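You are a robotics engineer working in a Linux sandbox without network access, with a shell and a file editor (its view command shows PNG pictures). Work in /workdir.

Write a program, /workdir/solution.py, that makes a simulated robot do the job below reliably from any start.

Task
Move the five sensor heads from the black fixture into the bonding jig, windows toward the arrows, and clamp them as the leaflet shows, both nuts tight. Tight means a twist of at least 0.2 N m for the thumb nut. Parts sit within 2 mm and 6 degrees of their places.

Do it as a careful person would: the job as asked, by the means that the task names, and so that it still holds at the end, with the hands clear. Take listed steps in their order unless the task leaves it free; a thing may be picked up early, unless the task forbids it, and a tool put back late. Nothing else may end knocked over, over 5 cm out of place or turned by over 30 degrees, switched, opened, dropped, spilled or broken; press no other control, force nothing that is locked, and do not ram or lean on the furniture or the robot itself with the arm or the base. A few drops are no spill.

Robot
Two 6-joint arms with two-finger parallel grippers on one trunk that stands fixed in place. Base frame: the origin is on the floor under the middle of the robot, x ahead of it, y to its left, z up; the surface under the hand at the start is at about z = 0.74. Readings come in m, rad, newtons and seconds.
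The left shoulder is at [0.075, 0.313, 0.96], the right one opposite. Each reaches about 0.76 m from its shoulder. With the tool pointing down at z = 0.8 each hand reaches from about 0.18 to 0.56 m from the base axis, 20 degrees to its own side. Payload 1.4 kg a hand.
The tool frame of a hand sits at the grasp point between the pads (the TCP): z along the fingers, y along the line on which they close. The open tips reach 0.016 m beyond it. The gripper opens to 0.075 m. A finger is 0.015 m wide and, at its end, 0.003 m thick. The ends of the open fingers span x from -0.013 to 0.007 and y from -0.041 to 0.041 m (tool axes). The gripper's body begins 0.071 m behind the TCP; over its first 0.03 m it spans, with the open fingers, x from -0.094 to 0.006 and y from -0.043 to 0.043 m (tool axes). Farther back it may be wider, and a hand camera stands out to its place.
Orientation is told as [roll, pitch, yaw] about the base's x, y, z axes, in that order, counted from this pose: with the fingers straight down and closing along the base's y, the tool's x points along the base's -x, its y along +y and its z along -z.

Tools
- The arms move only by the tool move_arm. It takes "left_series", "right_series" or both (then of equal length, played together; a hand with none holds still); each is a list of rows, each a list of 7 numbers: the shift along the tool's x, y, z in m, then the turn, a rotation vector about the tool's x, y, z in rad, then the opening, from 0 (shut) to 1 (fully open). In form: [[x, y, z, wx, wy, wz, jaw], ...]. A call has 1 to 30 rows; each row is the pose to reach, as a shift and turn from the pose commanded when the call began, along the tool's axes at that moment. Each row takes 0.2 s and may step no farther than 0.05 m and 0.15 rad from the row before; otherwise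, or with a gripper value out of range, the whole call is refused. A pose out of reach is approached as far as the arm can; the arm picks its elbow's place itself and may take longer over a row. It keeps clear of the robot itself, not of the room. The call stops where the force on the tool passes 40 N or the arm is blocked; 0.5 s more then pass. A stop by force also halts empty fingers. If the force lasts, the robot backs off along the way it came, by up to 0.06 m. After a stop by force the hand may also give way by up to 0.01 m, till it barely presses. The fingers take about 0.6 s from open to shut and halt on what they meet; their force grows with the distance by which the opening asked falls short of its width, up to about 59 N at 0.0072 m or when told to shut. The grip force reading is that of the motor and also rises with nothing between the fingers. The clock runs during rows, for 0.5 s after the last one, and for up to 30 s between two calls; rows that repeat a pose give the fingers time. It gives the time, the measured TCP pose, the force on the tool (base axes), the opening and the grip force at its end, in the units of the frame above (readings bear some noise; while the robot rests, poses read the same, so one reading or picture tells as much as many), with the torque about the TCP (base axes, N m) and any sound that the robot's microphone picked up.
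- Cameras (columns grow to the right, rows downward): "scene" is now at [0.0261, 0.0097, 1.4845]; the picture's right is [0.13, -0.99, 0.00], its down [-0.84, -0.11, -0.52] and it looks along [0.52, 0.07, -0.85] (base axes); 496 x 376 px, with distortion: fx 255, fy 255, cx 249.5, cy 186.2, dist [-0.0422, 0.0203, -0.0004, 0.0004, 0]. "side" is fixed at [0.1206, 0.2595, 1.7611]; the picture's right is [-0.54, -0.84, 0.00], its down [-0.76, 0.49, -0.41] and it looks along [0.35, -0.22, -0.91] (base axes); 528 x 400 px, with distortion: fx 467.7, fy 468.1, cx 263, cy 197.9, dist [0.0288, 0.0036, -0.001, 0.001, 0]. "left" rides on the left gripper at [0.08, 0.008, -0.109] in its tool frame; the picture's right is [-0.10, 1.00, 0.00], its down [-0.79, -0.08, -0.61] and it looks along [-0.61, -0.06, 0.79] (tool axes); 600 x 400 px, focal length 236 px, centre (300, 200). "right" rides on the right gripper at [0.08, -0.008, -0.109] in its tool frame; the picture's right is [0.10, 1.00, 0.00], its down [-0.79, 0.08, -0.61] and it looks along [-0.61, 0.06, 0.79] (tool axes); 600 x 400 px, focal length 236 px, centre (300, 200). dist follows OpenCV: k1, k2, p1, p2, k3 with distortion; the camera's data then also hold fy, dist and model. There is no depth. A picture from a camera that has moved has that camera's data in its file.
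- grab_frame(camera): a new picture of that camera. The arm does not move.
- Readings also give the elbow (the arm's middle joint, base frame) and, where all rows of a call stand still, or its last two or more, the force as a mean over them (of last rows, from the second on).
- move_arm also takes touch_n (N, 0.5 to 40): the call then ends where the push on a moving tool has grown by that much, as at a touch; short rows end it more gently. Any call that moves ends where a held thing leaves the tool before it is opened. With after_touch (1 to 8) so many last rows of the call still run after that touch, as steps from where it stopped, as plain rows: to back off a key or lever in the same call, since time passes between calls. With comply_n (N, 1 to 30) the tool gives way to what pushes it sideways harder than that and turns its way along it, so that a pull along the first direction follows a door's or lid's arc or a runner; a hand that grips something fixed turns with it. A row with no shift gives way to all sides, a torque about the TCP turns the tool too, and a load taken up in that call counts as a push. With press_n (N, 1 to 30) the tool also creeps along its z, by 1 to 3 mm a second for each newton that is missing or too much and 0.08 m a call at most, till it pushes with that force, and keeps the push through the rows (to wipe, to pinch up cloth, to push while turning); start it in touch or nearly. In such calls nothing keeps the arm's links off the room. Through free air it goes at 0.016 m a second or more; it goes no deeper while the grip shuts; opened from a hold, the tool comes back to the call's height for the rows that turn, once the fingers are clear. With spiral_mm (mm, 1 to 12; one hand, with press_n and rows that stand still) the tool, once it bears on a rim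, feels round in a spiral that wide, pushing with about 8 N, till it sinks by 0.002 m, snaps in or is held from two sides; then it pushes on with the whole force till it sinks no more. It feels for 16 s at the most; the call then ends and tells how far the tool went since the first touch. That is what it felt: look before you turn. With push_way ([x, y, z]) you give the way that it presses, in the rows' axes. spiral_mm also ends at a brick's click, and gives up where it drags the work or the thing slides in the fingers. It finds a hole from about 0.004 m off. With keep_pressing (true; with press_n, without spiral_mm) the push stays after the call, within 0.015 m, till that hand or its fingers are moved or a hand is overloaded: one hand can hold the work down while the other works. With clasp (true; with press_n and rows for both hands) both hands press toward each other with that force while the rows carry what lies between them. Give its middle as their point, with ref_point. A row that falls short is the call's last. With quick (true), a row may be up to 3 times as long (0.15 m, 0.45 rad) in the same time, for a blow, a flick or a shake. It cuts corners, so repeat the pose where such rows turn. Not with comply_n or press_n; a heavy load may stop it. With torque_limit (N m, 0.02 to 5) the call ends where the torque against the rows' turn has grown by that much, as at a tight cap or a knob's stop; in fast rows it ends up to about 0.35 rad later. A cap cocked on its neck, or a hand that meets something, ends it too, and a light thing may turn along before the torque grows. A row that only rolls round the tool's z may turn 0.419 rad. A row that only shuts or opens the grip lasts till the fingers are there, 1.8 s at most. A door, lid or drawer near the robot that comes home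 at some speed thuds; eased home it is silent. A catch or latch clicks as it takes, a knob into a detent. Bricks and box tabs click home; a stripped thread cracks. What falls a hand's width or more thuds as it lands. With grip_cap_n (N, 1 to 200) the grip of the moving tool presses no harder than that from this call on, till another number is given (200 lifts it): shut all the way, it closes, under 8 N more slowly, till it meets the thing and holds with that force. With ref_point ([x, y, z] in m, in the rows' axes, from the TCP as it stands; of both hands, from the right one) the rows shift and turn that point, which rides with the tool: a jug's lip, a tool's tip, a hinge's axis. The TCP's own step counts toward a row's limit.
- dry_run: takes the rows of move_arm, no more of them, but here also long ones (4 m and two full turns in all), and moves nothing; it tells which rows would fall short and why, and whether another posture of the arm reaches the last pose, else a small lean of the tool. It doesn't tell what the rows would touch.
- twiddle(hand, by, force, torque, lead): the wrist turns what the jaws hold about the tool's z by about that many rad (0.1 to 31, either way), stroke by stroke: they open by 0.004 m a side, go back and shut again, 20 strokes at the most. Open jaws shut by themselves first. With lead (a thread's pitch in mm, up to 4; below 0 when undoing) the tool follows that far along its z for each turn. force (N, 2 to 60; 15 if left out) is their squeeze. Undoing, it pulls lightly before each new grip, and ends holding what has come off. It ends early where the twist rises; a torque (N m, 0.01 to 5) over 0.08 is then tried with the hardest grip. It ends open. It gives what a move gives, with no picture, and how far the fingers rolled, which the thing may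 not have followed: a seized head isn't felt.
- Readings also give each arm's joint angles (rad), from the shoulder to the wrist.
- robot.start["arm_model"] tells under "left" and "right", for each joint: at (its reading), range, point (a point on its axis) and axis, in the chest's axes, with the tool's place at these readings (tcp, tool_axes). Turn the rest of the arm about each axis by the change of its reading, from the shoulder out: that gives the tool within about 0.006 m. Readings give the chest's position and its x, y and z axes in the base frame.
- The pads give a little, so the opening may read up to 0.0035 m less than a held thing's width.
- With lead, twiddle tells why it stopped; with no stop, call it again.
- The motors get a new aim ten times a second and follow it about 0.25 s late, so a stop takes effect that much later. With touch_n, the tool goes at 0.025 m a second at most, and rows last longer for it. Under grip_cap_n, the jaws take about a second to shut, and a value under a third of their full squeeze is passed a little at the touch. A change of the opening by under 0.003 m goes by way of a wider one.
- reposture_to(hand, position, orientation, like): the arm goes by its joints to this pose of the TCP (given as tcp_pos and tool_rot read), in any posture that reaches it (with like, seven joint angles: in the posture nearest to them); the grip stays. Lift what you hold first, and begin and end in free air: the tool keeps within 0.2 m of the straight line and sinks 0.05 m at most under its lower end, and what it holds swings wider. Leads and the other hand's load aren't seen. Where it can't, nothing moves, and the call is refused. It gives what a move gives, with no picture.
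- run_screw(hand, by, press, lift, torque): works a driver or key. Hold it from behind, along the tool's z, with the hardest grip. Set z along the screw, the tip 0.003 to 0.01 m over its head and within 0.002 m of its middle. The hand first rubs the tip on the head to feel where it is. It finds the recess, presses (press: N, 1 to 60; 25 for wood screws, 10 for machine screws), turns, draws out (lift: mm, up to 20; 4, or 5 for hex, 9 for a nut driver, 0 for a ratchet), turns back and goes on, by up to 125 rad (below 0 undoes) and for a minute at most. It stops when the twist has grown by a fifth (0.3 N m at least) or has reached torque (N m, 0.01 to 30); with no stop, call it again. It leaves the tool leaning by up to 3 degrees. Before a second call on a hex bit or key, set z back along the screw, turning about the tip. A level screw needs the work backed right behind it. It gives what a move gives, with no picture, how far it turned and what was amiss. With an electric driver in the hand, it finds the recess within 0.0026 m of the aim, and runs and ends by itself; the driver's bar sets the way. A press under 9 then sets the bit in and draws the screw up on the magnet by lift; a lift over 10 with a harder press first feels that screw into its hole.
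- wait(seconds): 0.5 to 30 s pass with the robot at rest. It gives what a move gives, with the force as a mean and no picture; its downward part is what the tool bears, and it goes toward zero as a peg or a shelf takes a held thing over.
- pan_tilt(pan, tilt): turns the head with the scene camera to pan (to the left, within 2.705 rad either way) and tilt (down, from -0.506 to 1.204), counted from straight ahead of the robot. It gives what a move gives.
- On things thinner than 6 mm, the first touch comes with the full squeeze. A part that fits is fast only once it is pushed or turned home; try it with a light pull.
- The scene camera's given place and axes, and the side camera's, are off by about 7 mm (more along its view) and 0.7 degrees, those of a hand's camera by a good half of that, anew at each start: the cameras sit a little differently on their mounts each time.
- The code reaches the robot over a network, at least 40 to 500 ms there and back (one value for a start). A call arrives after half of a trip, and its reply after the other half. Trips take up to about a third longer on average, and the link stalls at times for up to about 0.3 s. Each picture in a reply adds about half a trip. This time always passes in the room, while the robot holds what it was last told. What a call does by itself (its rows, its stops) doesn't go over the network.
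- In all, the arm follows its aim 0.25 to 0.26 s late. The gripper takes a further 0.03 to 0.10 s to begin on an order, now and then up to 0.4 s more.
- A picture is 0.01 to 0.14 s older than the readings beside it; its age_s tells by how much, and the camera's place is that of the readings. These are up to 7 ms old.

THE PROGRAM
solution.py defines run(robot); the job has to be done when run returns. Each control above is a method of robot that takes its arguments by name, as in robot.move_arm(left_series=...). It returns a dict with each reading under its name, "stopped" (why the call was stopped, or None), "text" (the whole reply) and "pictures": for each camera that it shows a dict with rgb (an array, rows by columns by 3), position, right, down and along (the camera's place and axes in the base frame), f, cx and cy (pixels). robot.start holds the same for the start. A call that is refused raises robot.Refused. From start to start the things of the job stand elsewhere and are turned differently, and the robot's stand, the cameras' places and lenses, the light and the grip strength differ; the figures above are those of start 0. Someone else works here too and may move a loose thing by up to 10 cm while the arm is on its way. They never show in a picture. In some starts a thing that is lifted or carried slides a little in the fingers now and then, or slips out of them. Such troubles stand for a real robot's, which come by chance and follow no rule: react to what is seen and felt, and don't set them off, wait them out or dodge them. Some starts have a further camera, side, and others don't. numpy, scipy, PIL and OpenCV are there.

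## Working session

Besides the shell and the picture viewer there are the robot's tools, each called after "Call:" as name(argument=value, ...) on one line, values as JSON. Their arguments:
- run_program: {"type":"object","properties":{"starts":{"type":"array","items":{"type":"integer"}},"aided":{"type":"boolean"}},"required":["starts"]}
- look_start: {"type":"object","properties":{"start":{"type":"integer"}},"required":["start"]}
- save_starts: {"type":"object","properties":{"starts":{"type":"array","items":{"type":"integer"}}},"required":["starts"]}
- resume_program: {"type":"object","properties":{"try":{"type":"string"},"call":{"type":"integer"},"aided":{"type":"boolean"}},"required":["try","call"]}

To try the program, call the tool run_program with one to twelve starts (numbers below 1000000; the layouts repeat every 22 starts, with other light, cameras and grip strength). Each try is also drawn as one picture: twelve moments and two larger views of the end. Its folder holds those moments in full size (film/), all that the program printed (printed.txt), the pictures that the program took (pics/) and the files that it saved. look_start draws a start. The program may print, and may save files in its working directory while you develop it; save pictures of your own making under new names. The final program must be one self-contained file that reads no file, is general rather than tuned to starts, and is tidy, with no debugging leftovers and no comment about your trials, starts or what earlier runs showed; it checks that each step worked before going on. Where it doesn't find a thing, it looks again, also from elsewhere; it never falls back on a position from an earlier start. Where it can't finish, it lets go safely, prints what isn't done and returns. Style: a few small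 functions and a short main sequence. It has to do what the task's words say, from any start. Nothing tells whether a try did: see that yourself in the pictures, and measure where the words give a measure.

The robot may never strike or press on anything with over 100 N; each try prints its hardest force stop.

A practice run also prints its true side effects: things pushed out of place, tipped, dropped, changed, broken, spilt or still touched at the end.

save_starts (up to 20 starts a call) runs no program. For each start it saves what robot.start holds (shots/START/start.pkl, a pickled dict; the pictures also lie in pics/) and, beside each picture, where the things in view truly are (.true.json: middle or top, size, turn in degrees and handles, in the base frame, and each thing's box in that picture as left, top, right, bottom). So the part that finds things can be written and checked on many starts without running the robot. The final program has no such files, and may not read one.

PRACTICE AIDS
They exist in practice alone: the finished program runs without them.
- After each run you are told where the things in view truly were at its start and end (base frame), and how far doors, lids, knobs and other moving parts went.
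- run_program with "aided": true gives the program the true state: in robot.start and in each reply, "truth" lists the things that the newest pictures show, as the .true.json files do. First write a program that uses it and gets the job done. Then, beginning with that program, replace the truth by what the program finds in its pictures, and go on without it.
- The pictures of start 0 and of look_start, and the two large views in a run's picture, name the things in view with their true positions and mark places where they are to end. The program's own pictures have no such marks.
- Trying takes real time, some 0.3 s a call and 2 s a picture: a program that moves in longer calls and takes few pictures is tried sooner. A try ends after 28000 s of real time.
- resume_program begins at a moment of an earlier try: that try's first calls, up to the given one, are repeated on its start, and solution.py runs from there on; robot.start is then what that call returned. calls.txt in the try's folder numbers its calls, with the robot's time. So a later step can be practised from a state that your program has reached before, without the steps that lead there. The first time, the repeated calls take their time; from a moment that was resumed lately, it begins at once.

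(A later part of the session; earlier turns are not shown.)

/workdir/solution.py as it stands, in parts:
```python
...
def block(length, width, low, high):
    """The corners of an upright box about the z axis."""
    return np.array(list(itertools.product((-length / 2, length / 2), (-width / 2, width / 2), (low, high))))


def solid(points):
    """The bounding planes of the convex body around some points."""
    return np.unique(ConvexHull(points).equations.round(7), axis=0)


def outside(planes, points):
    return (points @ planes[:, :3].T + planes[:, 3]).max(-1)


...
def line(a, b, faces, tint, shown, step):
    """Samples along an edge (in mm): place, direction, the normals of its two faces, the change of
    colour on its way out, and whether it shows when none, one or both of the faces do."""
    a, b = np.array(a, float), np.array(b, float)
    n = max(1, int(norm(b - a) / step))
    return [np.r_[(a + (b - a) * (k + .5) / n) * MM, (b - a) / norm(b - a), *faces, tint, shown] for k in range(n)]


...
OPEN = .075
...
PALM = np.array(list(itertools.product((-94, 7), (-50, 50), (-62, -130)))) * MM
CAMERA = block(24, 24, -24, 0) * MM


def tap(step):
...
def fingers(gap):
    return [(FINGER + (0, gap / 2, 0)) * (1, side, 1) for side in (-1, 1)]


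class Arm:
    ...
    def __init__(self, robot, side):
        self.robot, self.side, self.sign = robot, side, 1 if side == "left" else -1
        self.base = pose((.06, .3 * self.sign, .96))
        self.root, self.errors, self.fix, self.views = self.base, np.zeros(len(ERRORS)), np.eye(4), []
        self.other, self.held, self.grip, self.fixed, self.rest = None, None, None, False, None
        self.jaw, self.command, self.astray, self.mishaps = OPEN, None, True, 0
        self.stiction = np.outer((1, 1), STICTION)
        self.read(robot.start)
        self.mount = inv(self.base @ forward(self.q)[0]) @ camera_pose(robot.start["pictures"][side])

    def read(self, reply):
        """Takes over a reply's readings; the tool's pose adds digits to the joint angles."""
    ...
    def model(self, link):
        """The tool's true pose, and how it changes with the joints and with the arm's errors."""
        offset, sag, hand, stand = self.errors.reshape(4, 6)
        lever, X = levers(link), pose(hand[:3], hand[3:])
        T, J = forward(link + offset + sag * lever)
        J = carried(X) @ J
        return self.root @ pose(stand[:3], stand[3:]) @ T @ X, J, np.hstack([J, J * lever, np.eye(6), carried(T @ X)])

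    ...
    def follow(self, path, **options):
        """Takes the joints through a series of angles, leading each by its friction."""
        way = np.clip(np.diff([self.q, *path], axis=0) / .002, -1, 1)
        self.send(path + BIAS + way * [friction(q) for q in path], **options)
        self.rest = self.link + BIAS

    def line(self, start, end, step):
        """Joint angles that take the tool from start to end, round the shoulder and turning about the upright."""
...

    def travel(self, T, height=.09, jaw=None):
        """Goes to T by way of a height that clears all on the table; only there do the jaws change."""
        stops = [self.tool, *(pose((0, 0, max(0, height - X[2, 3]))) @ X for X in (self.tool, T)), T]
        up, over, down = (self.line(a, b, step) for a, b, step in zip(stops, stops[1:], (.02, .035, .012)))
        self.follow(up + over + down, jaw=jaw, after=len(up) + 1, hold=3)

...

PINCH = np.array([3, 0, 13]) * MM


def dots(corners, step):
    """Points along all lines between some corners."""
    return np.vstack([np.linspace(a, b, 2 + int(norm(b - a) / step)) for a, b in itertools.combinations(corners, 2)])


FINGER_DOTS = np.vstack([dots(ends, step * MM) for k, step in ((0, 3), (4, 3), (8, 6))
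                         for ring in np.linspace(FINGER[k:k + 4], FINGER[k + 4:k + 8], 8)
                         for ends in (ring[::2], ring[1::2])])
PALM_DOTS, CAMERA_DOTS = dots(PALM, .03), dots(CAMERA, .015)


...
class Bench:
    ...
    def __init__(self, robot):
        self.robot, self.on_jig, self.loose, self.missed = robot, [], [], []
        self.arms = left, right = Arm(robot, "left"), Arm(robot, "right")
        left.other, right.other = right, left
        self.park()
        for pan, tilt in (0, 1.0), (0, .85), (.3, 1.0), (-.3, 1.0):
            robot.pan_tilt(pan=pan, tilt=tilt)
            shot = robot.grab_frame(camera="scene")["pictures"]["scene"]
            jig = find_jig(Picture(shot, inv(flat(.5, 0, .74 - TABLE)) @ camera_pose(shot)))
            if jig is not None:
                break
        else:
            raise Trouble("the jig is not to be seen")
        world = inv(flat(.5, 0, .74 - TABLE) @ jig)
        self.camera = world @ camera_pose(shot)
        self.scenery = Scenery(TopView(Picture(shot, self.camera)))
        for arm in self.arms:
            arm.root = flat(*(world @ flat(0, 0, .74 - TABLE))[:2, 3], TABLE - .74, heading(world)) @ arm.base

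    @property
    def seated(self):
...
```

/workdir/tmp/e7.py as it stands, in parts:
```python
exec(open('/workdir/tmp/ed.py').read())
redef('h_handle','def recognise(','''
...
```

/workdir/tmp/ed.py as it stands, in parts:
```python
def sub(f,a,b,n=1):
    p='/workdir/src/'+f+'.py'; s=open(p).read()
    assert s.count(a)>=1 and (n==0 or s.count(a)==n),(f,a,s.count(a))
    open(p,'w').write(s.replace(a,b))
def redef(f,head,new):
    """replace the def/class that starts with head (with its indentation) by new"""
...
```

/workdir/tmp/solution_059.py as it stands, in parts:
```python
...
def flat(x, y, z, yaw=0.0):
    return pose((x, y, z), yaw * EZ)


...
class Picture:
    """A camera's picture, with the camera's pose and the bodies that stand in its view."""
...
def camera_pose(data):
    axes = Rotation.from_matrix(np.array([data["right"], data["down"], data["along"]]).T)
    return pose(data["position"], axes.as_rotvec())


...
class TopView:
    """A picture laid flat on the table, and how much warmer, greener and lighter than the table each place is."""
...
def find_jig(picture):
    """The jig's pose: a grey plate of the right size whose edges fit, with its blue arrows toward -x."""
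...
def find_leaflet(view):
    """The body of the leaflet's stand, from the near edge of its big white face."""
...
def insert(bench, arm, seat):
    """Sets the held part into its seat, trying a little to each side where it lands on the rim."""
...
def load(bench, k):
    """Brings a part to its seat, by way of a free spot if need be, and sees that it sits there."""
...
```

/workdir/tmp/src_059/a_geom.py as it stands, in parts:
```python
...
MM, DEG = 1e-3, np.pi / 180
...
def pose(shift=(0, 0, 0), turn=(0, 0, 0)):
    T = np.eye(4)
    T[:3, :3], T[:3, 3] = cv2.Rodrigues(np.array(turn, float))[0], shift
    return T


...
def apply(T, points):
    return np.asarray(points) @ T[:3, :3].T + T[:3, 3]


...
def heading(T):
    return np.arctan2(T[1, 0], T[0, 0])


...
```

```bash
cd /workdir && cat src/h_handle.py
```

```text
# ---------------------------------------------------------------- looking closely

LEANING = 8.5 * DEG


def settled(T):
    """A part's pose, set upright unless it clearly leans."""
    return T if tilt(T) > LEANING else flat(*T[:3, 3], heading(T))


def level_under(T):
    """The height of what a part rests on; one that leans stands on an edge."""
    return T[2, 3] - 7 * MM * np.sin(tilt(T))


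def locate(arm, picture, thing, span, turns=(0,), doubt=None):
    """Finds a part in a hand's picture, near where it lay and at that level; tells how well it fits, if it is there.
    Where it fits poorly, the part may have come to lean, or to lie flat again."""
    kind, level = thing.kind, level_under(thing.pose)
    doubt = np.array(doubt or (span / 4 / MM, span / 4 / MM, .1 if arm.fixed else .6))
    loose = 2 if tilt(thing.pose) > LEANING else .05
    guesses = [settled(thing.pose) @ pose(turn=turn * EZ) for turn in turns]
    T, share = picture.find(kind, guesses, span, spread(doubt, (loose, loose, 10)))
    if share < kind.likeness + .22 and kind.upright is not BAR:
        middle = pose(kind.size * EZ / 2)
        guesses = [flat(*T[:2, 3], 0, heading(T)) @ middle @ pose(turn=(x, y, 0)) @ inv(middle)
                   for x, y in [(0, 0), *circle(13 * DEG, n=7)]]
        guesses = [pose((level - level_under(X)) * EZ) @ X for X in guesses]
        other, better = picture.find(kind, guesses, .005, spread(doubt + (1, 1, 0), (5, 5, 10)))
        note('leaning', kind=kind.name, flat=share, better=better, tilt=tilt(other) / DEG)
        if better > max(share, kind.likeness) + .15 and max(tilt(other), tilt(T)) > LEANING:
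            T, share = other, better
        elif kind is HEAD:
            share = max(share, better - .1)
    note('locate', kind=kind.name, T=T, before=thing.pose, share=share, cam=picture.camera)
    if share > kind.likeness:
        lift = pose((level - level_under(T)) * EZ)
        thing.pose, thing.rough, arm.fix = settled(lift @ T), False, lift @ arm.fix
    return share * (share > kind.likeness)


def reversed_in(picture, kind, T):
    """Whether top and underside of a part at T look swapped. A head's top is mottled, and so are the
    undersides of a pad, which is hollow, and of a nut, which has a collar."""
    facing = np.sign((apply(inv(T), picture.camera[:3, 3]) - kind.size * EZ / 2) @ kind.top)
    mottled = picture.mottling(kind, T, facing * kind.top) > (.15 if kind.upright is NUT else .11)
    return kind.upright is not BAR and mottled != ((facing > 0) == (kind.upright is HEAD))


def recognise(picture, thing, share):
    """Where a part does not look upright, tells whether it has fallen onto another face. Among the grey
    corners of the jig and the fixture, a fallen head cannot be told."""
    best, level = max(.55, share * (not reversed_in(picture, thing.kind, thing.pose))), level_under(thing.pose)
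    if best > .65 or thing.kind is HEAD and level > -MM:
        return
    turns = (BAR if thing.kind is BAR else PAD).headings
    guesses = [flat(*thing.pose[:2, 3], level, heading(thing.pose) + turn) for turn in turns]
    for kind in FALLEN[thing.kind]:
        T, share = picture.find(kind, guesses, .016, spread((4, 4, .6), (.05, .05, 10)))
        swap = reversed_in(picture, kind, T)
        note('lie', share=share, T=T, swap=swap, best=best, top=kind.top)
        if share > best and not (swap and kind.top[2]):
            best, thing.kind, thing.rough = share, kind, False
            thing.pose = flat(*T[:2, 3], level, heading(T) + swap * np.pi)


def face(bench, arm, thing):
    """Looks at the top or underside of a part that lies on its side or end, to tell which of them that is."""
    (x, y, _), (u, v, _) = (thing.pose - arm.root)[:3, 3], thing.pose[:3, :3] @ thing.kind.top
    turn = wrapped(np.arctan2(v, u) - np.arctan2(y, x), np.pi)
    arm.travel(viewpoint(arm, thing.pose[:3, 3], np.clip(turn, -.8, .8), .4, .15, .2))
    picture, seen = bench.look(arm, thing), Thing(thing.kind, thing.pose)
    if locate(arm, picture, seen, .012) and reversed_in(picture, seen.kind, seen.pose):
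        thing.pose = thing.pose @ pose(turn=np.pi * EZ)


def inspect(bench, thing):
    """Takes a close look at a part and its neighbours."""
    arm, place = bench.nearest(thing), thing.pose[:3, 3].copy()
    arm.other.park()
    arm.travel(viewpoint(arm, place, 0, *((.35, .15) if thing.kind is NUT else (.1, .19)), .2), jaw=OPEN)
    near = [thing, *(other for other in bench.loose if other is not thing and norm(other.pose[:3, 3] - place) < .045)]
    picture = bench.look(arm, *near)
    shares = [locate(arm, picture, other, .016, other.kind.headings) for other in near]
    recognise(picture, thing, shares[0])
    if thing.rough:
        raise Trouble(f"the {thing.kind.name} is not where it was")
    shift = pose((place - thing.pose[:3, 3]) * (not arm.fixed))
    for other in near:
        other.pose = other.pose if other.rough else shift @ other.pose
    if thing.kind.upright is not BAR and not thing.kind.top[2]:
        face(bench, arm, thing)


def examine(bench, arm, thing):
    """Finds a part on the jig from two sides, which tells its height and its tilt too; tells whether it is there."""
    kind, mark, pictures, A, b = thing.kind, thing.kind.size * EZ * .9, [], [], []
    arm.other.park()
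    for turn, lean in (-.6, .1), (.6, .4), (0, .3), (-.8, .5):
        arm.travel(viewpoint(arm, thing.pose[:3, 3], turn, lean, .15, .2), jaw=OPEN)
        picture = bench.look(arm, thing)
        if arm.fixed and (locate(arm, picture, thing, .004) or locate(arm, picture, thing, .014, kind.headings)):
            pictures.append(picture)
            ray = apply(thing.pose, mark) - picture.camera[:3, 3]
            A.append(np.cross(ray / norm(ray), np.eye(3)))
            b.append(A[-1] @ picture.camera[:3, 3])
        if len(pictures) == 2:
            T = pose(np.linalg.lstsq(np.vstack(A), np.concatenate(b))[0] - apply(thing.pose, mark)) @ thing.pose
            T, matched = picture.fit(kind.edges, T, spread(2, 5), (3, 2, 1.5, 1.5), pose(mark), others=pictures[:1])
            note('joint', T=T, share=matched.mean())
            if matched.mean() > kind.likeness:
                thing.pose = T
                return True
            del pictures[0], A[0], b[0]
    return False


def in_hand(arm, picture):
    """Where the held part is, and the line of sight to it. A picture hardly tells its distance, so that is kept."""
    kind, T, eye = arm.held.kind, arm.tool @ arm.hold, picture.camera[:3, 3]
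    sight = apply(T, kind.size * EZ / 2) - eye
    ray = sight / norm(sight)
    if kind is BAR:
        seen, share = picture.find(kind, [T], .008, spread((3, 1, 2), (.5, 3, 1)))
    else:
        side = np.cross(arm.tool[:3, 1], ray) / norm(np.cross(arm.tool[:3, 1], ray))
        about = inv(T) @ pose(eye + sight, Rotation.from_matrix(np.c_[side, np.cross(ray, side), ray]).as_rotvec())
        seen, share = picture.find(kind, [T], .008, spread((2, 1, .02), (.5, 1.2, .5)), about)
    note('inhand', kind=kind.name, T=seen, before=T, share=share, cam=picture.camera, moved=tw(inv(T) @ seen))
    if share < .5:
        raise Trouble(f"the {kind.name} is not to be seen between the fingers")
    return seen, ray


# ---------------------------------------------------------------- picking and placing

RISE = 10 * MM


def line_up(arm, aim, tolerance, rise):
    """Nudges a hand, about rise above the pose that aim tells after each look, until its shoulder alone
    can lower it to there."""
    for leeway in 1, 1.2, 1.5, 1.8, 2.1, 2.5, 3, 4, 6:
        goal, about = aim()
        if arm.tool[2, 3] - goal[2, 3] < rise - 6 * MM:
            arm.lift(goal[2, 3] + rise - arm.tool[2, 3])
        step, off = arm.correction(goal, tolerance, about)
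        note('line', off=off, step=step, height=arm.tool[2, 3] - goal[2, 3])
        if off < leeway:
            return goal
        arm.nudge(step)
    raise Trouble(f"the {arm.side} hand does not come to its aim")


def above(arm, T, height):
    """The pose from which the shoulder alone lowers the tool by height to T."""
    return arm.fix @ arm.model(arm.swing(arm.joints(T), T[2, 3] + height))[0]


def come_beside(bench, arm, thing, grip):
    """Brings the open fingers down on both sides of a part."""
    def sight():
        found = locate(arm, bench.look(arm, thing), thing, .012, doubt=(1.5, 1.5, .2) if arm.fixed else None)
        if kind.round:
            thing.pose = thing.pose @ pose(turn=heading(inv(thing.pose) @ arm.tool @ inv(grip.take)) * EZ)
        return found

    def aim():
        if not sight():
            raise Trouble(f"the {kind.name} is not where it was")
        return thing.pose @ grip.take, pose(PINCH)

    def height():
        if not sight() and grip.lean < 45 * DEG:
            raise Trouble(f"the {kind.name} is not between the fingers")
        note('depth', high=(arm.tool - thing.pose @ grip.take)[2, 3], miss=tw(inv(arm.tool) @ thing.pose @ grip.take))
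        return (arm.tool - thing.pose @ grip.take)[2, 3]

    kind, rise = thing.kind, thing.kind.size[2] - grip.height + 8 * MM
    lowest = -1.4 * MM if kind is HEAD or kind is not NUT and thing in bench.on_jig else -5 * MM
    arm.grip = grip
    arm.other.park()
    arm.travel(above(arm, thing.pose @ grip.take, rise), jaw=grip.opening(arm, thing.pose @ grip.take))
    for highest in np.array([1.9, 2.3, 2.7, 3, 3]) * MM:
        arm.sink_to(line_up(arm, aim, spread((1.2, 1, 1.2), (3, 4, 2.5)), rise)[2, 3])
        high = height()
        for k in range(3):
            if high < lowest:
                arm.sink(high - .7 * MM * (kind is HEAD), arm.command if k else None)
                high = height()
        if lowest < high < highest:
            return
        arm.lift(rise - high)
    raise Trouble(f"the fingers do not come down beside the {kind.name}")


def shut(arm, grip):
    """Shuts the jaws on a part. Where they meet the rim of a head's pocket instead, they try a little higher."""
    for retry in range(3 if grip.kind is HEAD else 1):
        if retry:
            arm.set_gap(grip.opening(arm, arm.tool))
            arm.sink(-2 * MM)
        arm.set_gap(grip.width - grip.kind.squeeze)
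        note('shut', gap=arm.gap, force=arm.robot.last[arm.side + '_finger_force'])
        if arm.gap - grip.width < 4 * MM:
            break
    if not -2.5 * MM < arm.gap - grip.width < MM:
        raise Trouble(f"the fingers did not shut on the {grip.kind.name}")


def pick(bench, thing, move):
    """Takes a part up and learns how it sits in the hand. A rolled hand follows its lower finger down as it shuts."""
    arm, grip, thing.pose = move.arm, move.grip, move.source
    arm.mishaps += 1
    bench.missed.append(thing.pose)
    come_beside(bench, arm, thing, grip)
    if grip.rolled:
        arm.set_gap(grip.width + 4 * MM)
        arm.bear(MM)
    shut(arm, grip)
    miss = twist(inv(arm.tool @ pose(PINCH)) @ thing.pose @ grip.take @ pose(PINCH))
    arm.held, bench.on_jig = thing, [other for other in bench.on_jig if other is not thing]
    arm.hold = pose(PINCH) @ pose(miss[:3] * (1, 0, 1), miss[4] * EY) @ pose(-PINCH) @ inv(grip.keep)
    arm.mishaps = arm.other.mishaps = 0
    bench.missed.pop()
    note('held', miss=miss / spread(1, 1), fixed=arm.fixed)
    arm.lift(.014)


def draw_near(bench, bar):
    """Draws a bar that lies too far off to be gripped a little toward the robot; tells whether a hand gets there."""
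    def clear(arm, hook, T):
        return min(.008, *(clearance(arm, hook, T @ pose(-way * EY), hook.take, solids) for way in (0, .015, .03, .045)))

    hooks = [Hook(bar.kind, lean * DEG, along * MM) for lean in range(20, 51, 3) for along in range(-100, 101, 20)]
    solids, ways = bench.solids(bar), itertools.product(bench.arms, hooks, bar.kind.alike(bar.pose))
    ways = [(arm, hook, T) for arm, hook, T in ways if arm.room(T @ hook.take).min() > .1 and clear(arm, hook, T) > 3 * MM]
    if ways:
        arm, hook, bar.pose = min(ways, key=lambda way: way[1].cost - clear(*way) / MM)
        note('rake', arm=arm.side, lean=hook.lean / DEG, at=hook.take)
        come_beside(bench, arm, bar, hook)
        start = pose(-.02 * EZ) @ arm.tool
        arm.follow(arm.line(start, pose(-.045 * bar.pose[:3, 1]) @ start, 2 * MM))
        note('rake', at=arm.tool, force=arm.robot.last[arm.side + '_force'])
        arm.slide(pose(.008 * bar.pose[:3, 1]) @ arm.tool, 3 * MM)
        arm.lift(.016)
    return bool(ways)


def release(arm, gently=False):
    """Lets the held part go; gently, the squeeze is eased off first, so that the part does not spring away.
    From a fallen part the fingers draw back along their length, so that it can tip."""
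    kind, arm.held = arm.held.kind, None
    easing = np.arange(arm.jaw, arm.gap + 3 * MM, 3.2 * MM)[1:] if gently else []
    for gap in *easing, arm.grip.opening(arm, arm.tool):
        arm.set_gap(gap)
    if kind is not kind.upright:
        arm.slide(arm.tool @ pose(-.02 * EZ), 5 * MM)
    arm.lift(.016)


def hover(arm, T, height=None):
    """Carries the held part to a little above T."""
    arm.travel(above(arm, T @ inv(arm.hold), RISE + 3 * MM), height or arm.grip.carry)


def put_down(arm, T):
    """Sets the held part down on the table."""
    arm.hold = inv(arm.grip.keep)
    hover(arm, T)
    arm.bear((arm.tool - T @ inv(arm.hold))[2, 3])
    arm.held.pose, arm.held.rough = arm.tool @ arm.hold, True
    release(arm)


def lower(bench, arm, T, tolerance, beyond):
    """Lines the held part up with T and lowers it to there, and lightly on; tells where it has come to rest."""
    def aim():
        seen = in_hand(arm, bench.look(arm))[0]
        return T @ inv(seen) @ arm.tool, inv(arm.tool) @ seen

    if norm((arm.tool @ arm.hold - T)[:2, 3]) > .02:
        hover(arm, T, .05)
    goal = line_up(arm, aim, tolerance, RISE)
    arm.bear(arm.tool[2, 3] - goal[2, 3] + beyond)
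    return in_hand(arm, bench.look(arm))


def gauging_spot(bench, arm, entry):
    """Where the held part can be rested on the jig beside its seat. A pad goes on the plate, lest it tip its head."""
    spots = [pose((x, 0, -entry[2, 3])) @ entry for x in (-.036, .036) if arm.held.kind is PAD]
    spot = easiest(arm, arm.grip, spots, arm.grip.keep, bench.solids(arm.held), np.inf)[1]
    return pose(4.5 * MM * EY) @ entry if spot is None else spot


def gauge(bench, arm, spot):
    """Rests the held part on a spot whose known height tells the part's distance from the camera."""
    for _ in range(3):
        T, ray = lower(bench, arm, spot, spread((1.5, 1.5 if spot[2, 3] < MM else 1, 1), 3), 0)
        high = (T[2, 3] + apply(T, arm.held.kind.corners)[:, 2].min()) / 2 - spot[2, 3]
        note('gauge', high=high, miss=tw(inv(spot) @ T))
        if high > 5 * MM:
            break
        arm.hold = inv(arm.tool) @ pose(-ray * high / ray[2]) @ T
        arm.lift(RISE)
        if abs(high) < 2 * MM:
            return
    raise Trouble(f"the {arm.held.kind.name} does not come to rest on the jig")


def insert(bench, arm, seat):
    """Sets the held part into its seat, trying a little to each side where it lands on the rim."""
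    kind, odd = arm.held.kind, 0
    entry, turn = pose(kind.entry * EZ) @ seat, {BAR: (2, 1, .25), NUT: (1.5, 1.5, 20)}.get(kind, (3, 3, 1))
    offsets = [(0, 0), (-.7, 0), (.7, 0), (0, .7), (0, -.7), (-1.3, 0), (1.3, 0)]
    spot = entry if kind is BAR else gauging_spot(bench, arm, entry)
    hover(arm, spot)
    for k in range(12):
        if k % 6 == 0 and kind is not BAR:
            gauge(bench, arm, spot)
        aim = pose(np.r_[offsets[0], 0] * MM) @ entry
        T = lower(bench, arm, aim, spread((.4, .4, 1), turn), min(kind.entry, 3 * MM))[0]
        if kind is BAR and apply(T, kind.corners[::2])[:, 2].max() < entry[2, 3] - 3 * MM:
            arm.slide(pose(-3 * MM * EZ) @ seat @ inv(T) @ arm.tool, 3 * MM)
            T = in_hand(arm, bench.look(arm))[0]
        high = T[2, 3] - seat[2, 3]
        note('contact', high=high, miss=tw(inv(seat) @ T), aim=offsets[0])
        if -3 * MM < high < min(kind.entry * .5, 3 * MM) and norm(T[:2, 3] - seat[:2, 3]) < 2.5 * MM:
            arm.held.pose = flat(*seat[:3, 3], heading(seat))
            bench.on_jig.append(arm.held)
            return release(arm, gently=kind is PAD)
        if norm(T[:2, 3] - aim[:2, 3]) < .6 * MM:
            offsets.append(offsets.pop(0))
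        arm.lift(kind.entry + RISE - high)
        odd += kind is PAD and not -3 * MM < high < kind.entry + 1.3 * MM
        if odd > 1:
            break
    raise Trouble(f"the {kind.name} does not go into its seat")


def let_go(bench, arm):
    """Frees a hand after a step has failed. What it still holds goes to a free spot; what it has lost over
    the jig is taken to lie below."""
    thing = arm.held
    if thing and abs(arm.gap - arm.grip.width) < 3 * MM:
        spots = [T for spot in itertools.islice(free_spots(bench, thing), 24) for T in thing.kind.alike(spot)]
        spot = easiest(arm, arm.grip, spots, arm.grip.keep, bench.solids(thing), np.inf)[1]
        if spot is None:
            raise Trouble(f"there is no room for the {thing.kind.name}")
        put_down(arm, spot)
    elif thing:
        T, arm.held = arm.tool @ arm.hold, None
        level = bench.scenery.level(*T[:2, 3], [other.body() for other in bench.on_jig])
        thing.pose = flat(*T[:2, 3], min(level, T[2, 3]), heading(T))
        if outside(solid(JIG_BLOCKS[0]), T[:3, 3] * (1, 1, 0)) < MM:
            bench.on_jig.append(thing)
    if arm.grip and arm.tool[2, 3] < .07 and (arm.astray or arm.jaw < arm.grip.width):
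        arm.set_gap(arm.grip.opening(arm, arm.tool))
    if arm.astray:
        arm.park()


# ---------------------------------------------------------------- turning the nuts

BAR_TOP = 31.5 * MM
SLIPPING, TIGHT, JAMMED = .38, .52, .8


def stroke(arm, nut):
    """A grip for turning a nut, and the headings of the longest clockwise stroke that the arm has room for."""
    x, y = nut.pose[:2, 3] - arm.root[:2, 3]
    for half, lean in itertools.product(np.arange(1.5, .2, -.25), (20, 25, 30, 35)):
        grip, yaws = Grip(NUT, 0, lean * DEG, 0, 2 * MM, 0), np.arctan2(y, x) + np.arange(half, -half - .01, -.125)
        if all((arm.room(flat(*nut.pose[:3, 3], yaw) @ grip.keep) > (.15, .15, .2, .15, .15, .15)).all() for yaw in yaws):
            return grip, yaws
    raise Trouble("the thumb nut is out of reach")


def follow_nut(bench, arm, nut, stud):
    """Finds how far down its stud a nut has come."""
    picture = bench.look(arm, nut)
    if not locate(arm, picture, nut, .006):
        raise Trouble("the thumb nut is not to be seen on its stud")
    ray = apply(nut.pose, .012 * EZ) - picture.camera[:3, 3]
    nut.pose = flat(*stud, nut.pose[2, 3] + ray[2] * (stud - nut.pose[:2, 3]) @ ray[:2] / (ray[:2] @ ray[:2]))


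def turn_nut(arm, path, down):
    """Grips a nut and takes the tool along a path, in short parts once the nut is down on the bar.
    Tells whether the twist rose enough, or rose until the fingers slipped."""
    arm.set_gap(0)
    peak, rows = 0, 2 if down else 12
    for k in range(1, len(path), rows):
        arm.follow([arm.joints(T) for T in path[k:k + rows]])
        note('twist', torque=arm.torque, gap=arm.gap, lag=(arm.command - arm.q) * 1000)
        if arm.torque > (TIGHT if down else JAMMED) or down and peak > max(arm.torque, SLIPPING):
            return True
        peak = max(peak, arm.torque)
    return False


def turn_down(bench, nut, tight):
    """Turns a nut down its stud, stroke by stroke, until it nearly meets the bar or until it is tight on it."""
    arm, stud = bench.nearest(nut), np.array([0, np.sign(nut.pose[1, 3]) * STUDS[1] * MM])
    if not examine(bench, arm, nut):
        raise Trouble("the thumb nut is not to be seen on its stud")
    grip, yaws = stroke(arm, nut)
    nut.pose, lead = flat(*stud, nut.pose[2, 3], yaws[0]), np.zeros(3)
    come_beside(bench, arm, nut, grip)
    follow_nut(bench, arm, nut, stud)
    for _ in range(int(70 / np.ptp(yaws))):
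        path = [flat(*nut.pose[:3, 3] - 1.5 * MM * EZ, yaw) @ grip.keep for yaw in yaws]
        done = not tight and nut.pose[2, 3] < BAR_TOP + .9 * MM or turn_nut(arm, path, nut.pose[2, 3] < BAR_TOP + 1.7 * MM)
        arm.set_gap(grip.width + 11 * MM)
        if done:
            break
        arm.follow([arm.joints(pose(lead + 1.5 * MM * EZ) @ T) for T in path[-2::-1]])
        follow_nut(bench, arm, nut, stud)
        miss = (flat(*nut.pose[:3, 3], yaws[0]) @ grip.keep - arm.tool)[:3, 3]
        lead = np.clip(lead + .7 * miss, -6 * MM, 6 * MM)
        note('stroke', z=nut.pose[2, 3] * 1000, miss=miss * 1000, fixed=arm.fixed)
    arm.lift(.018)
    if not (done and examine(bench, arm, nut) and nut.pose[2, 3] < BAR_TOP + 1.6 * MM):
        raise Trouble("the thumb nut does not come down on the bar")
    note('tight', T=nut.pose, done=done, tight=tight)
```

```bash
cd /workdir && cat harness.py mk.py fin.py tmp/ed.py; cat src/d_cal.py; sed -n 1,45p src/i_main.py; sed -n 55,71p src/a_geom.py; cat lg.py
```

```text
# ======== development harness
import pickle, time as _time, traceback
np.set_printoptions(precision=2, suppress=True, linewidth=200)
LOG=[]
RESUME=globals().get('RESUME')
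def note(tag,**k):
    if tag=='mark': return mark(k['bench'])
    if tag=='trouble': print('T',Spy.n,k['why'][:70])
    if tag=='plan':
        m,t=k['move'],k['thing']; g=m.grip
        k=dict(what=t.kind.name,at=t.pose,arm=m.arm.side,grip='y%.0f l%.0f %s c%.1f'%(g.yaw/DEG,g.lean/DEG,'R' if g.rolled else '',g.cost),to=m.target,cost=m.cost)
    LOG.append(dict(tag=tag,n=Spy.n,**k))
def tw(T): return twist(T)/spread(1,1)
class _P(pickle.Pickler):
    def persistent_id(s,o):
        if isinstance(o,Kind): return 'kind:'+o.name
        if isinstance(o,Spy): return 'robot:'
        if isinstance(o,type) and globals().get(o.__name__) is o and o.__name__ not in ('Rotation','ConvexHull'): return 'class:'+o.__name__
def mark(*state):
    with open(f'state_{Spy.n}.pkl','wb') as f: _P(f).dump(state)
def restore(robot):
    class U(pickle.Unpickler):
        def persistent_load(s,p):
            a,b=p.split(':')
            return robot if a=='robot' else globals()[b] if a=='class' else {k.name:k for k in (HEAD,PAD,BAR,NUT)}[b]
    Spy.n=RESUME[1]
    return U(open(f'/workdir/runs/{RESUME[0]}/state_{RESUME[1]}.pkl','rb')).load()
if RESUME:
    def _init(s,robot): s.__dict__.update(restore(robot)[0].__dict__)
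    Bench.__init__=_init
    pass
class Spy:
    n=0
    def __init__(s,r): s.r=r; s.start=r.start; s.Refused=r.Refused; s.last=r.start; s.truth=r.start.get('truth'); LOG.append(dict(tag='start',n=0,r=r.start))
    def __getattr__(s,name):
        def f(**k):
            r=getattr(s.r,name)(**k); Spy.n+=1
            if 'time' in r: s.last=r
            if r.get('truth'): s.truth=r['truth']
            keep={a:b for a,b in r.items()}
            if r.get('pictures'): keep['pictures']={c:{**p,'rgb':cv2.imencode('.png',p['rgb'])[1]} for c,p in r['pictures'].items()}
            LOG.append(dict(tag='call',n=Spy.n,name=name,args=k,r=keep))
            return r
        return f
_run=run
def run(robot):
    try: _run(Spy(robot))
    except Exception: print(traceback.format_exc()[-700:])
    finally: pickle.dump(LOG,open('log.pkl','wb'))
import sys,glob
body=''.join(open(f).read().rstrip('\n')+'\n\n\n' for f in sorted(glob.glob('/workdir/src/*.py'))).rstrip('\n')+'\n'
for f in sys.argv[1:]:
    if ':' in f: a,b=f.split(':'); body+=f'\nRESUME=({a!r},{b})\n'
    else: body+='\n\n'+open(f).read()
open('/workdir/solution.py','w').write(body); compile(body,'s','exec'); print(len(body.splitlines()),'lines')
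"""Builds the tidy final solution.py from src (drops the logging lines)."""
import glob, re, ast
body = ''.join(open(f).read().rstrip('\n') + '\n\n\n' for f in sorted(glob.glob('/workdir/src/*.py'))).rstrip('\n') + '\n'
lines = [l for l in body.split('\n') if not re.match(r'\s*(if .*: )?note\(', l) and l.strip() not in ('self.fixture = T', 'self.tray = T')]
body = '\n'.join(lines)
body = body.replace("    except (Trouble, bench.robot.Refused) as trouble:\n        return False", "    except (Trouble, bench.robot.Refused) as trouble:\n        print(f\"Setback: {trouble}.\")\n        return False")
assert 'note(' not in body and 'tw(' not in body and 'robot.last' not in body and 'truth' not in body
ast.parse(body)
open('/workdir/solution.py', 'w').write(body); print(len(lines), 'lines', max(map(len, lines)), 'wide')
def sub(f,a,b,n=1):
    p='/workdir/src/'+f+'.py'; s=open(p).read()
    assert s.count(a)>=1 and (n==0 or s.count(a)==n),(f,a,s.count(a))
    open(p,'w').write(s.replace(a,b))
def redef(f,head,new):
    """replace the def/class that starts with head (with its indentation) by new"""
    p='/workdir/src/'+f+'.py'; L=open(p).read().split('\n')
    i=[k for k,l in enumerate(L) if l.startswith(head)]; assert len(i)==1,(f,head,i); i=i[0]
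    ind=len(head)-len(head.lstrip()); j=i+1
    while j<len(L) and (not L[j].strip() or len(L[j])-len(L[j].lstrip())>ind): j+=1
    while not L[j-1].strip(): j-=1
    open(p,'w').write('\n'.join(L[:i]+(new.strip('\n').split('\n') if new.strip() else [])+L[j:]))
# ---------------------------------------------------------------- calibration

def viewpoint(arm, target, turn=0.0, lean=.2, distance=.2, above=.12):
    """A tool pose from which the camera sees target beside the fingers, turned from straight out; where the arm
    lacks room for that, leant more or less. The hand stays higher than the studs and nuts."""
    def tool(turn, lean, distance):
        T = downward(np.arctan2(y, x) + turn, lean)
        sight = (T @ arm.mount)[:3, :3] @ (0, -above - .12, 1)
        T[:3, 3] = target - apply(T, arm.mount[:3, 3]) - sight * distance
        T[:3, 3] += sight * max(0, 60 * MM - apply(T, np.vstack([*fingers(OPEN), PALM]))[:, 2].min()) / sight[2]
        return T

    x, y = np.asarray(target[:2]) - arm.root[:2, 3]
    ways = np.linspace((turn, lean, distance), [(turn / 3, .8, distance + .08), (0, -.2, distance + .08)], 12)
    return max((tool(*way) for way in ways.reshape(-1, 3)), key=lambda T: min(arm.room(T).min(), .12))


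def find_fingertips(arm, shots):
    """Corrects the camera's place on the hand by where the open fingers end in its pictures."""
    grey = np.max([shot["rgb"][140:230, 190:410] for shot in shots], axis=(0, 3)).astype(float)
    tips = []
    for k, half in enumerate(np.hsplit(cv2.resize(grey, None, fx=4, fy=4, interpolation=cv2.INTER_CUBIC), 2)):
        level = .45 * np.percentile(half[:60], 25) + .55 * np.percentile(half[-60:], 10)
        labels = cv2.connectedComponents((half < level).astype(np.uint8))[1]
        v, u = np.nonzero(labels == np.bincount(labels[-1])[1:].argmax() + 1)
        tips.append(((u[v < v.min() + 8].mean() + .5) / 4 + 189.5 + 110 * k, v.min() / 4 + 139.5))
    rays = np.c_[(np.array(tips) - (shots[0]["cx"], shots[0]["cy"])) / shots[0]["f"], (1, 1)] @ arm.mount[:3, :3].T
    depths = np.linalg.lstsq((rays * [[-1], [1]]).T, (arm.gap + 4 * MM) * EY)[0]
    arm.mount[:3, 3] = TIP - depths @ rays / 2


def calibrate(bench, arm):
    """Looks at the jig from several sides, to learn where the fingers and the camera truly are."""
    tour = []
    bench.park()
    for turn, lean, distance in ((-.4, .3, .26), (-.9, .2, .2), (-.4, .6, .2), (0, .15, .19), (.5, .5, .21), (1.1, .3, .2)):
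        arm.travel(viewpoint(arm, np.zeros(3), -arm.sign * turn, lean, distance), jaw=OPEN)
        tour.append((arm.link, arm.grab()))
    find_fingertips(arm, [shot for _, shot in tour])
    for arm.link, shot in tour:
        picture, fits = arm.picture(shot), []
        for a, b in itertools.product(range(-2, 3) if len(arm.views) < 2 else (-.5, 0, .5), repeat=2):
            guess = picture.camera @ pose(turn=(a * .05, b * .05, 0)) @ inv(picture.camera)
            fits.append(picture.fit(JIG_EDGES, guess, spread(20, 6), (12, 12, 8, 4, 2, 1.5)))
        jig, matched = max(fits, key=lambda fit: fit[1].sum())
        if matched.mean() > .65:
            arm.learn(inv(jig) @ arm.tool)
    if len(arm.views) < 4:
        raise Trouble(f"the {arm.side} camera does not find the jig")
# ---------------------------------------------------------------- the job

SEATS = [*((HEAD, flat(0, y * MM, 3.85 * MM)) for y in POCKETS), *((PAD, flat(0, y * MM, 9.8 * MM)) for y in POCKETS),
         (BAR, flat(0, 0, 20.8 * MM, np.pi / 2)), *((NUT, flat(0, y * MM, 38 * MM)) for y in STUDS)]
BAR_SEAT, NUT_SEATS = 10, (11, 12)


def fetch(bench, thing):
    """Moves a part from behind the jig to its front, if it is the bar or if the loaded jig would be in the way.
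    Where the reach asks for it, the hand leans closer over the jig's plate than it otherwise does."""
    inspect(bench, thing)
    spots, solids = list(itertools.islice(free_spots(bench, thing), 8)), bench.solids(thing)
    loaded = solid((block(26, 240, 0, 46) if thing.kind is NUT else block(26, 170, 0, 21)) * MM)
    now, later = (Move(bench.arms, thing.kind, thing.pose, spots, solids + more) for more in ([], [loaded]))
    note('early', what=thing.kind.name, at=thing.pose, now=now.cost, later=later.cost)
    if thing.kind.upright is BAR and now.cost > 15 and thing.pose[0, 3] > .11 and draw_near(bench, thing):
        raise Trouble("the clamp bar lay out of reach")
    for _ in range(3):
        solids[:2] = [planes + (0, 0, 0, 2 * MM) for planes in solids[:2]]
        now = now if now.arm else Move(bench.arms, thing.kind, thing.pose, spots, solids)
    if now.arm and (thing.kind.upright is BAR or later.cost > min(now.cost + .5, 4)):
        note('plan', move=now, thing=thing)
        pick(bench, thing, now)
        put_down(now.arm, now.target)


def take_stock(bench):
    """Looks over the jig and the table, and fetches what is hard to reach, the bar first."""
    review(bench)
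    bench.survey()
    behind = [thing for thing in bench.loose if thing.kind is not HEAD and thing.pose[0, 3] > .055]
    if not all([attempt(bench, fetch, thing) for thing in sorted(behind, key=lambda thing: thing.kind is not BAR)]):
        raise Trouble("not all parts are within easy reach")


def candidates(bench, kind, seat):
    """The things that may be parts of a kind, the handiest first: one that is astray on the jig comes before all,
    one that the hand has missed twice comes late."""
    def rank(thing):
        misses = sum(norm((T - thing.pose)[:2, 3]) < .015 for T in bench.missed)
        return thing.kind is not kind, misses // 2, norm(thing.pose[:2, 3] - seat[:2, 3] + (.1, 0))

    strays = [thing for thing in bench.on_jig if thing.kind is kind and thing.seat is None]
    for things in bench.sightings():
        yield from strays + sorted((thing for thing in things if {thing.kind, kind} in ({kind}, {PAD, NUT})), key=rank)
def tilt(T):
    return np.arctan2(np.hypot(T[0, 2], T[1, 2]), T[2, 2])


def wrapped(angle, period=2 * np.pi):
    return (angle + period / 2) % period - period / 2


def downward(yaw, lean=0.0, roll=0.0):
    """A tool that points down, leant away from its camera and rolled sideways."""
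    return pose(turn=yaw * EZ) @ pose(turn=roll * EX) @ pose(turn=(np.pi - lean) * EY)


def spread(shift, turn):
    """Six tolerances from mm and degrees, each given for all axes or for x, y, z."""
    return np.r_[np.ones(3) * shift * MM, np.ones(3) * turn * DEG]

import sys
exec(open('dv.py').read())
L=load(sys.argv[1]); a,b=int(sys.argv[2]),int(sys.argv[3]); tags=sys.argv[4].split(',') if len(sys.argv)>4 else None
def f(v,k=''):
    if isinstance(v,np.ndarray):
        if v.shape==(4,4): return str(tw(v).round(1)) if k not in('tool',) else str((v[:3,3]*1000).round(1))
        return str((v*(1000 if k in('step',) else 1)).round(1))
    if isinstance(v,(float,np.floating)): return '%.2f'%(v*(1000 if k in('high','height','gap') else 1))
    return str(v)
for l in L:
    if a<=l['n']<=b and l['tag'] not in('call','start','survey') and (tags is None or l['tag'] in tags):
        print(l['n'],l['tag'],' '.join(f'{k}={f(v,k)}' for k,v in l.items() if k not in('n','tag','shot','cam','before','kind','side')))
```

```bash
cd /workdir && cat > tmp/leafmove.py <<'E'
import sys,json,glob,os,cv2,numpy as np
sys.path.insert(0,'/workdir')
import importlib.util
sp=importlib.util.spec_from_file_location('S','/workdir/tmp/solution_059.py'); S=importlib.util.module_from_spec(sp); sp.loader.exec_module(S)
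def shot(f):
    d=json.load(open(f[:-4]+'.json')); d['rgb']=cv2.imread(f)[...,::-1].copy(); return d
for d in sys.argv[1:]:
    fs=sorted(glob.glob(d+'/pics/*_scene.png'),key=lambda f:int(os.path.basename(f).split('_')[0]))
    s=shot(fs[1]); B=S.flat(.5,0,.74-S.TABLE)
    jig=S.find_jig(S.Picture(s,S.inv(B)@S.camera_pose(s))); cam=S.inv(B@jig)@S.camera_pose(s)
    for f in fs[1],fs[-1]:
        L=S.find_leaflet(S.TopView(S.Picture(shot(f),cam)))[0]
        print(d,os.path.basename(f),np.round(L[:2,:2],3).tolist(),'centre',np.round(L[:4,:2].mean(0),3),'deg',round(np.degrees(np.arctan2(*(L[1]-L[0])[:2])),1))
E
python3 tmp/leafmove.py runs/061_start197 runs/059_start153
```

```text
runs/061_start197 005_scene.png [[0.15, -0.186], [0.173, 0.241]] centre [0.256 0.023] deg 3.1
runs/061_start197 723_scene.png [[0.045, 0.016], [0.213, 0.419]] centre [0.217 0.181] deg 22.7
runs/059_start153 004_scene.png [[0.152, -0.184], [0.175, 0.245]] centre [0.258 0.026] deg 3.0
runs/059_start153 945_scene.png [[0.153, -0.182], [0.175, 0.249]] centre [0.259 0.029] deg 2.9
```

```bash
cd /workdir && cat > tmp/e1.py <<'E'
exec(open('/workdir/tmp/ed.py').read())
redef('c_arm','    def travel(', '''
    def nearness(self, path):
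        """How much a series of joint angles takes the hand, or what it holds, within 4 cm of something tall."""
        held = [apply(self.hold, dots(self.held.kind.corners, .02))] if self.held else []
        points = np.vstack([*fingers(OPEN), PALM_DOTS, apply(self.mount, CAMERA_DOTS), *held])
        places = [apply(self.fix @ self.model(q)[0], points) for q in path]
        return sum(norm([max(0, .04 - outside(planes, at).min()) for at in places], 4) for planes in self.tall)

    def sweep(self, start, end):
        """Joint angles from start to end; to pass something tall, the hand is drawn in toward the shoulder."""
        routes, rays = [], [(T - self.root)[:3, 3] * (1, 1, 0) for T in (start, end)]
        for reach in np.arange(max(map(norm, rays)), .38, -.04):
            bends = [pose(ray * (reach / norm(ray) - 1)) @ T for T, ray in zip((start, end), rays) if norm(ray) > reach]
            path = [q for a, b in itertools.pairwise([start, *bends, end]) for q in self.line(a, b, .035)]
            routes.append((self.nearness(path) - reach / 25, path))
        return min(routes, key=lambda route: route[0])[1] if routes else self.line(start, end, .035)

    def travel(self, T, height=.09, jaw=None):
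        """Goes to T by way of a height that clears all low things on the table; only there do the jaws change."""
        start, end = (pose((0, 0, max(0, height - X[2, 3]))) @ X for X in (self.tool, T))
        up = self.line(self.tool, start, .02)
        self.follow(up + self.sweep(start, end) + self.line(end, T, .012), jaw=jaw, after=len(up) + 1, hold=3)
''')
sub('c_arm',"self.jaw, self.command, self.astray, self.mishaps = OPEN, None, True, 0","self.jaw, self.command, self.astray, self.mishaps, self.tall = OPEN, None, True, 0, []")
sub('g_bench',"heading(world)) @ arm.base\n","heading(world)) @ arm.base\n            arm.tall = [solid(body) for body in self.scenery.leaflet]\n")
# the outline points belong with the hand's shape
sub('f_plan','''def dots(corners, step):
    """Points along all lines between some corners."""
    return np.vstack([np.linspace(a, b, 2 + int(norm(b - a) / step)) for a, b in itertools.combinations(corners, 2)])


FINGER_DOTS''','FINGER_DOTS')
sub('f_plan','PINCH = np.array([3, 0, 13]) * MM\n\n\n','PINCH = np.array([3, 0, 13]) * MM\n')
sub('f_plan','PALM_DOTS, CAMERA_DOTS = dots(PALM, .03), dots(CAMERA, .015)\n','')
sub('c_arm','CAMERA = block(24, 24, -24, 0) * MM\n','CAMERA = block(24, 24, -24, 0) * MM\nPALM_DOTS, CAMERA_DOTS = dots(PALM, .03), dots(CAMERA, .015)\n')
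open('/workdir/src/a_geom.py','a').write('''

def dots(corners, step):
    """Points along all lines between some corners."""
    return np.vstack([np.linspace(a, b, 2 + int(norm(b - a) / step)) for a, b in itertools.combinations(corners, 2)])
''')
E
tail -c 200 src/a_geom.py | cat -A | tail -4; python3 --version; cat dv.py | head -30; grep -n "def solid" -A22 solution.py; grep -n "def block" -A4 solution.py
```

```text
def spread(shift, turn):$
    """Six tolerances from mm and degrees, each given for all axes or for x, y, z."""$
    return np.r_[np.ones(3) * shift * MM, np.ones(3) * turn * DEG]$
$
Python 3.13.15
import sys,pickle,time,glob,os; sys.path.insert(0,'/workdir')
from mont import mont
for f in sorted(glob.glob('/workdir/src/*.py')): exec(compile(open(f).read(),f,'exec'))
np.set_printoptions(precision=2,suppress=True,linewidth=200)
def camT(pic):
    R=np.array([pic['right'],pic['down'],pic['along']]).T
    u,_,v=np.linalg.svd(R); T=np.eye(4); T[:3,:3]=u@v; T[:3,3]=pic['position']; return T
def tw(T): return twist(T)/spread(1,1)
def overlay(pic,items,s=3,box=None,margin=MM,gamma=1):
    im=cv2.resize((255*(pic.rgb[...,::-1]/255)**gamma).astype(np.uint8),None,fx=s,fy=s,interpolation=cv2.INTER_CUBIC)
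    allp=[]
    for (E,T),col in zip(items,itertools.cycle([(0,0,255),(0,255,0),(255,0,255),(0,255,255)])):
        X=pic.showing(E,T,margin)[:,:3] if E.shape[1]>3 else E
        if len(X)==0: continue
        px=pic.project(apply(T,X))[0]; allp.append(px)
        for p in (px+.5)*s-.5:
            if np.abs(p).max()<9000: cv2.circle(im,(int(p[0]*16),int(p[1]*16)),14,col,-1,cv2.LINE_AA,4)
    if box:
        c=(allp[-1].min(0)+allp[-1].max(0))/2*s if allp else np.array([300,200])*s
        im=cv2.getRectSubPix(im,(box[0]*s,box[1]*s),(float(round(c[0]))+.5,float(round(c[1]))+.5))
    return im
def label(im,t): cv2.putText(im,t,(5,18),0,.55,(0,0,255),2); return im

def load(run):
    LOG=pickle.load(open(f'/workdir/runs/{run}/log.pkl','rb')); last={}
    for l in LOG:
        if l['tag']=='call' and l['name']=='grab_frame': 
            last=l['r']['pictures'][l['args']['camera']]
            if last['rgb'].ndim<3: last['rgb']=cv2.imdecode(last['rgb'],1)
        elif l['tag']!='call': l['shot']=last
78:def solid(points):
79-    """The bounding planes of the convex body around some points."""
80-    return np.unique(ConvexHull(points).equations.round(7), axis=0)
81-
82-
83-def outside(planes, points):
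84-    return (points @ planes[:, :3].T + planes[:, 3]).max(-1)
85-
86-
87-def hidden(planes, eye, points, margin):
88-    """Which points a body, grown by margin, hides from the eye."""
89-    a = planes[:, :3] @ eye + planes[:, 3] - margin
90-    b = points @ planes[:, :3].T + planes[:, 3] - margin
91-    t = a / np.where(a == b, 1e-12, a - b)
92-    return np.where(a >= b, t, 0).max(1).clip(0) < np.where(a < b, t, 1).min(1).clip(None, 1)
93-
94-
95-# ---------------------------------------------------------------- what the things look like
96-
97-BLUER, GREENER, BRIGHTER, ANY = np.array([-1., 0, 1]), np.array([-.5, 1, -.5]), np.ones(3) / 3, np.zeros(3)
98-EDGE, OUTLINE, CREASE = (0, 1, 1), (0, 1, 0), (0, 0, 1)
99-
100-
--
1039:    def solids(self, but):
1040-        scenery = self.scenery
1041-        things = [thing.body() for thing in self.on_jig + self.loose if thing is not but]
1042-        return [solid(body) for body in scenery.blocks + scenery.rims + scenery.leaflet + things]
1043-
1044-    def look(self, arm, *at):
1045-        """A picture by a hand's camera, of some things; where it shows the jig, that tells where the tool is."""
1046-        arm.fix, shot = np.eye(4), arm.grab()
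1047-        others = [thing.body() for thing in self.on_jig + self.loose if thing not in (*at, arm.held)]
1048-        fixture = self.scenery.blocks[len(JIG_BLOCKS):][:1]
1049-        held = [apply(arm.tool @ arm.hold, arm.held.kind.corners)] if arm.held else []
1050-        jig, matched = arm.picture(shot, others + held + fixture).fit(JIG_EDGES, np.eye(4), spread(1.5, .5), about=arm.tool)
1051-        arm.fixed = matched.mean() > .6 and matched.sum() > 60
1052-        if arm.fixed:
1053-            tool = inv(jig) @ arm.tool
1054-            if matched.sum() > 200:
1055-                arm.learn(tool)
1056-            arm.fix = tool @ inv(arm.tool)
1057-        return arm.picture(shot, others)
1058-
1059-
1060-# ---------------------------------------------------------------- looking closely
1061-
73:def block(length, width, low, high):
74-    """The corners of an upright box about the z axis."""
75-    return np.array(list(itertools.product((-length / 2, length / 2), (-width / 2, width / 2), (low, high))))
76-
77-
```

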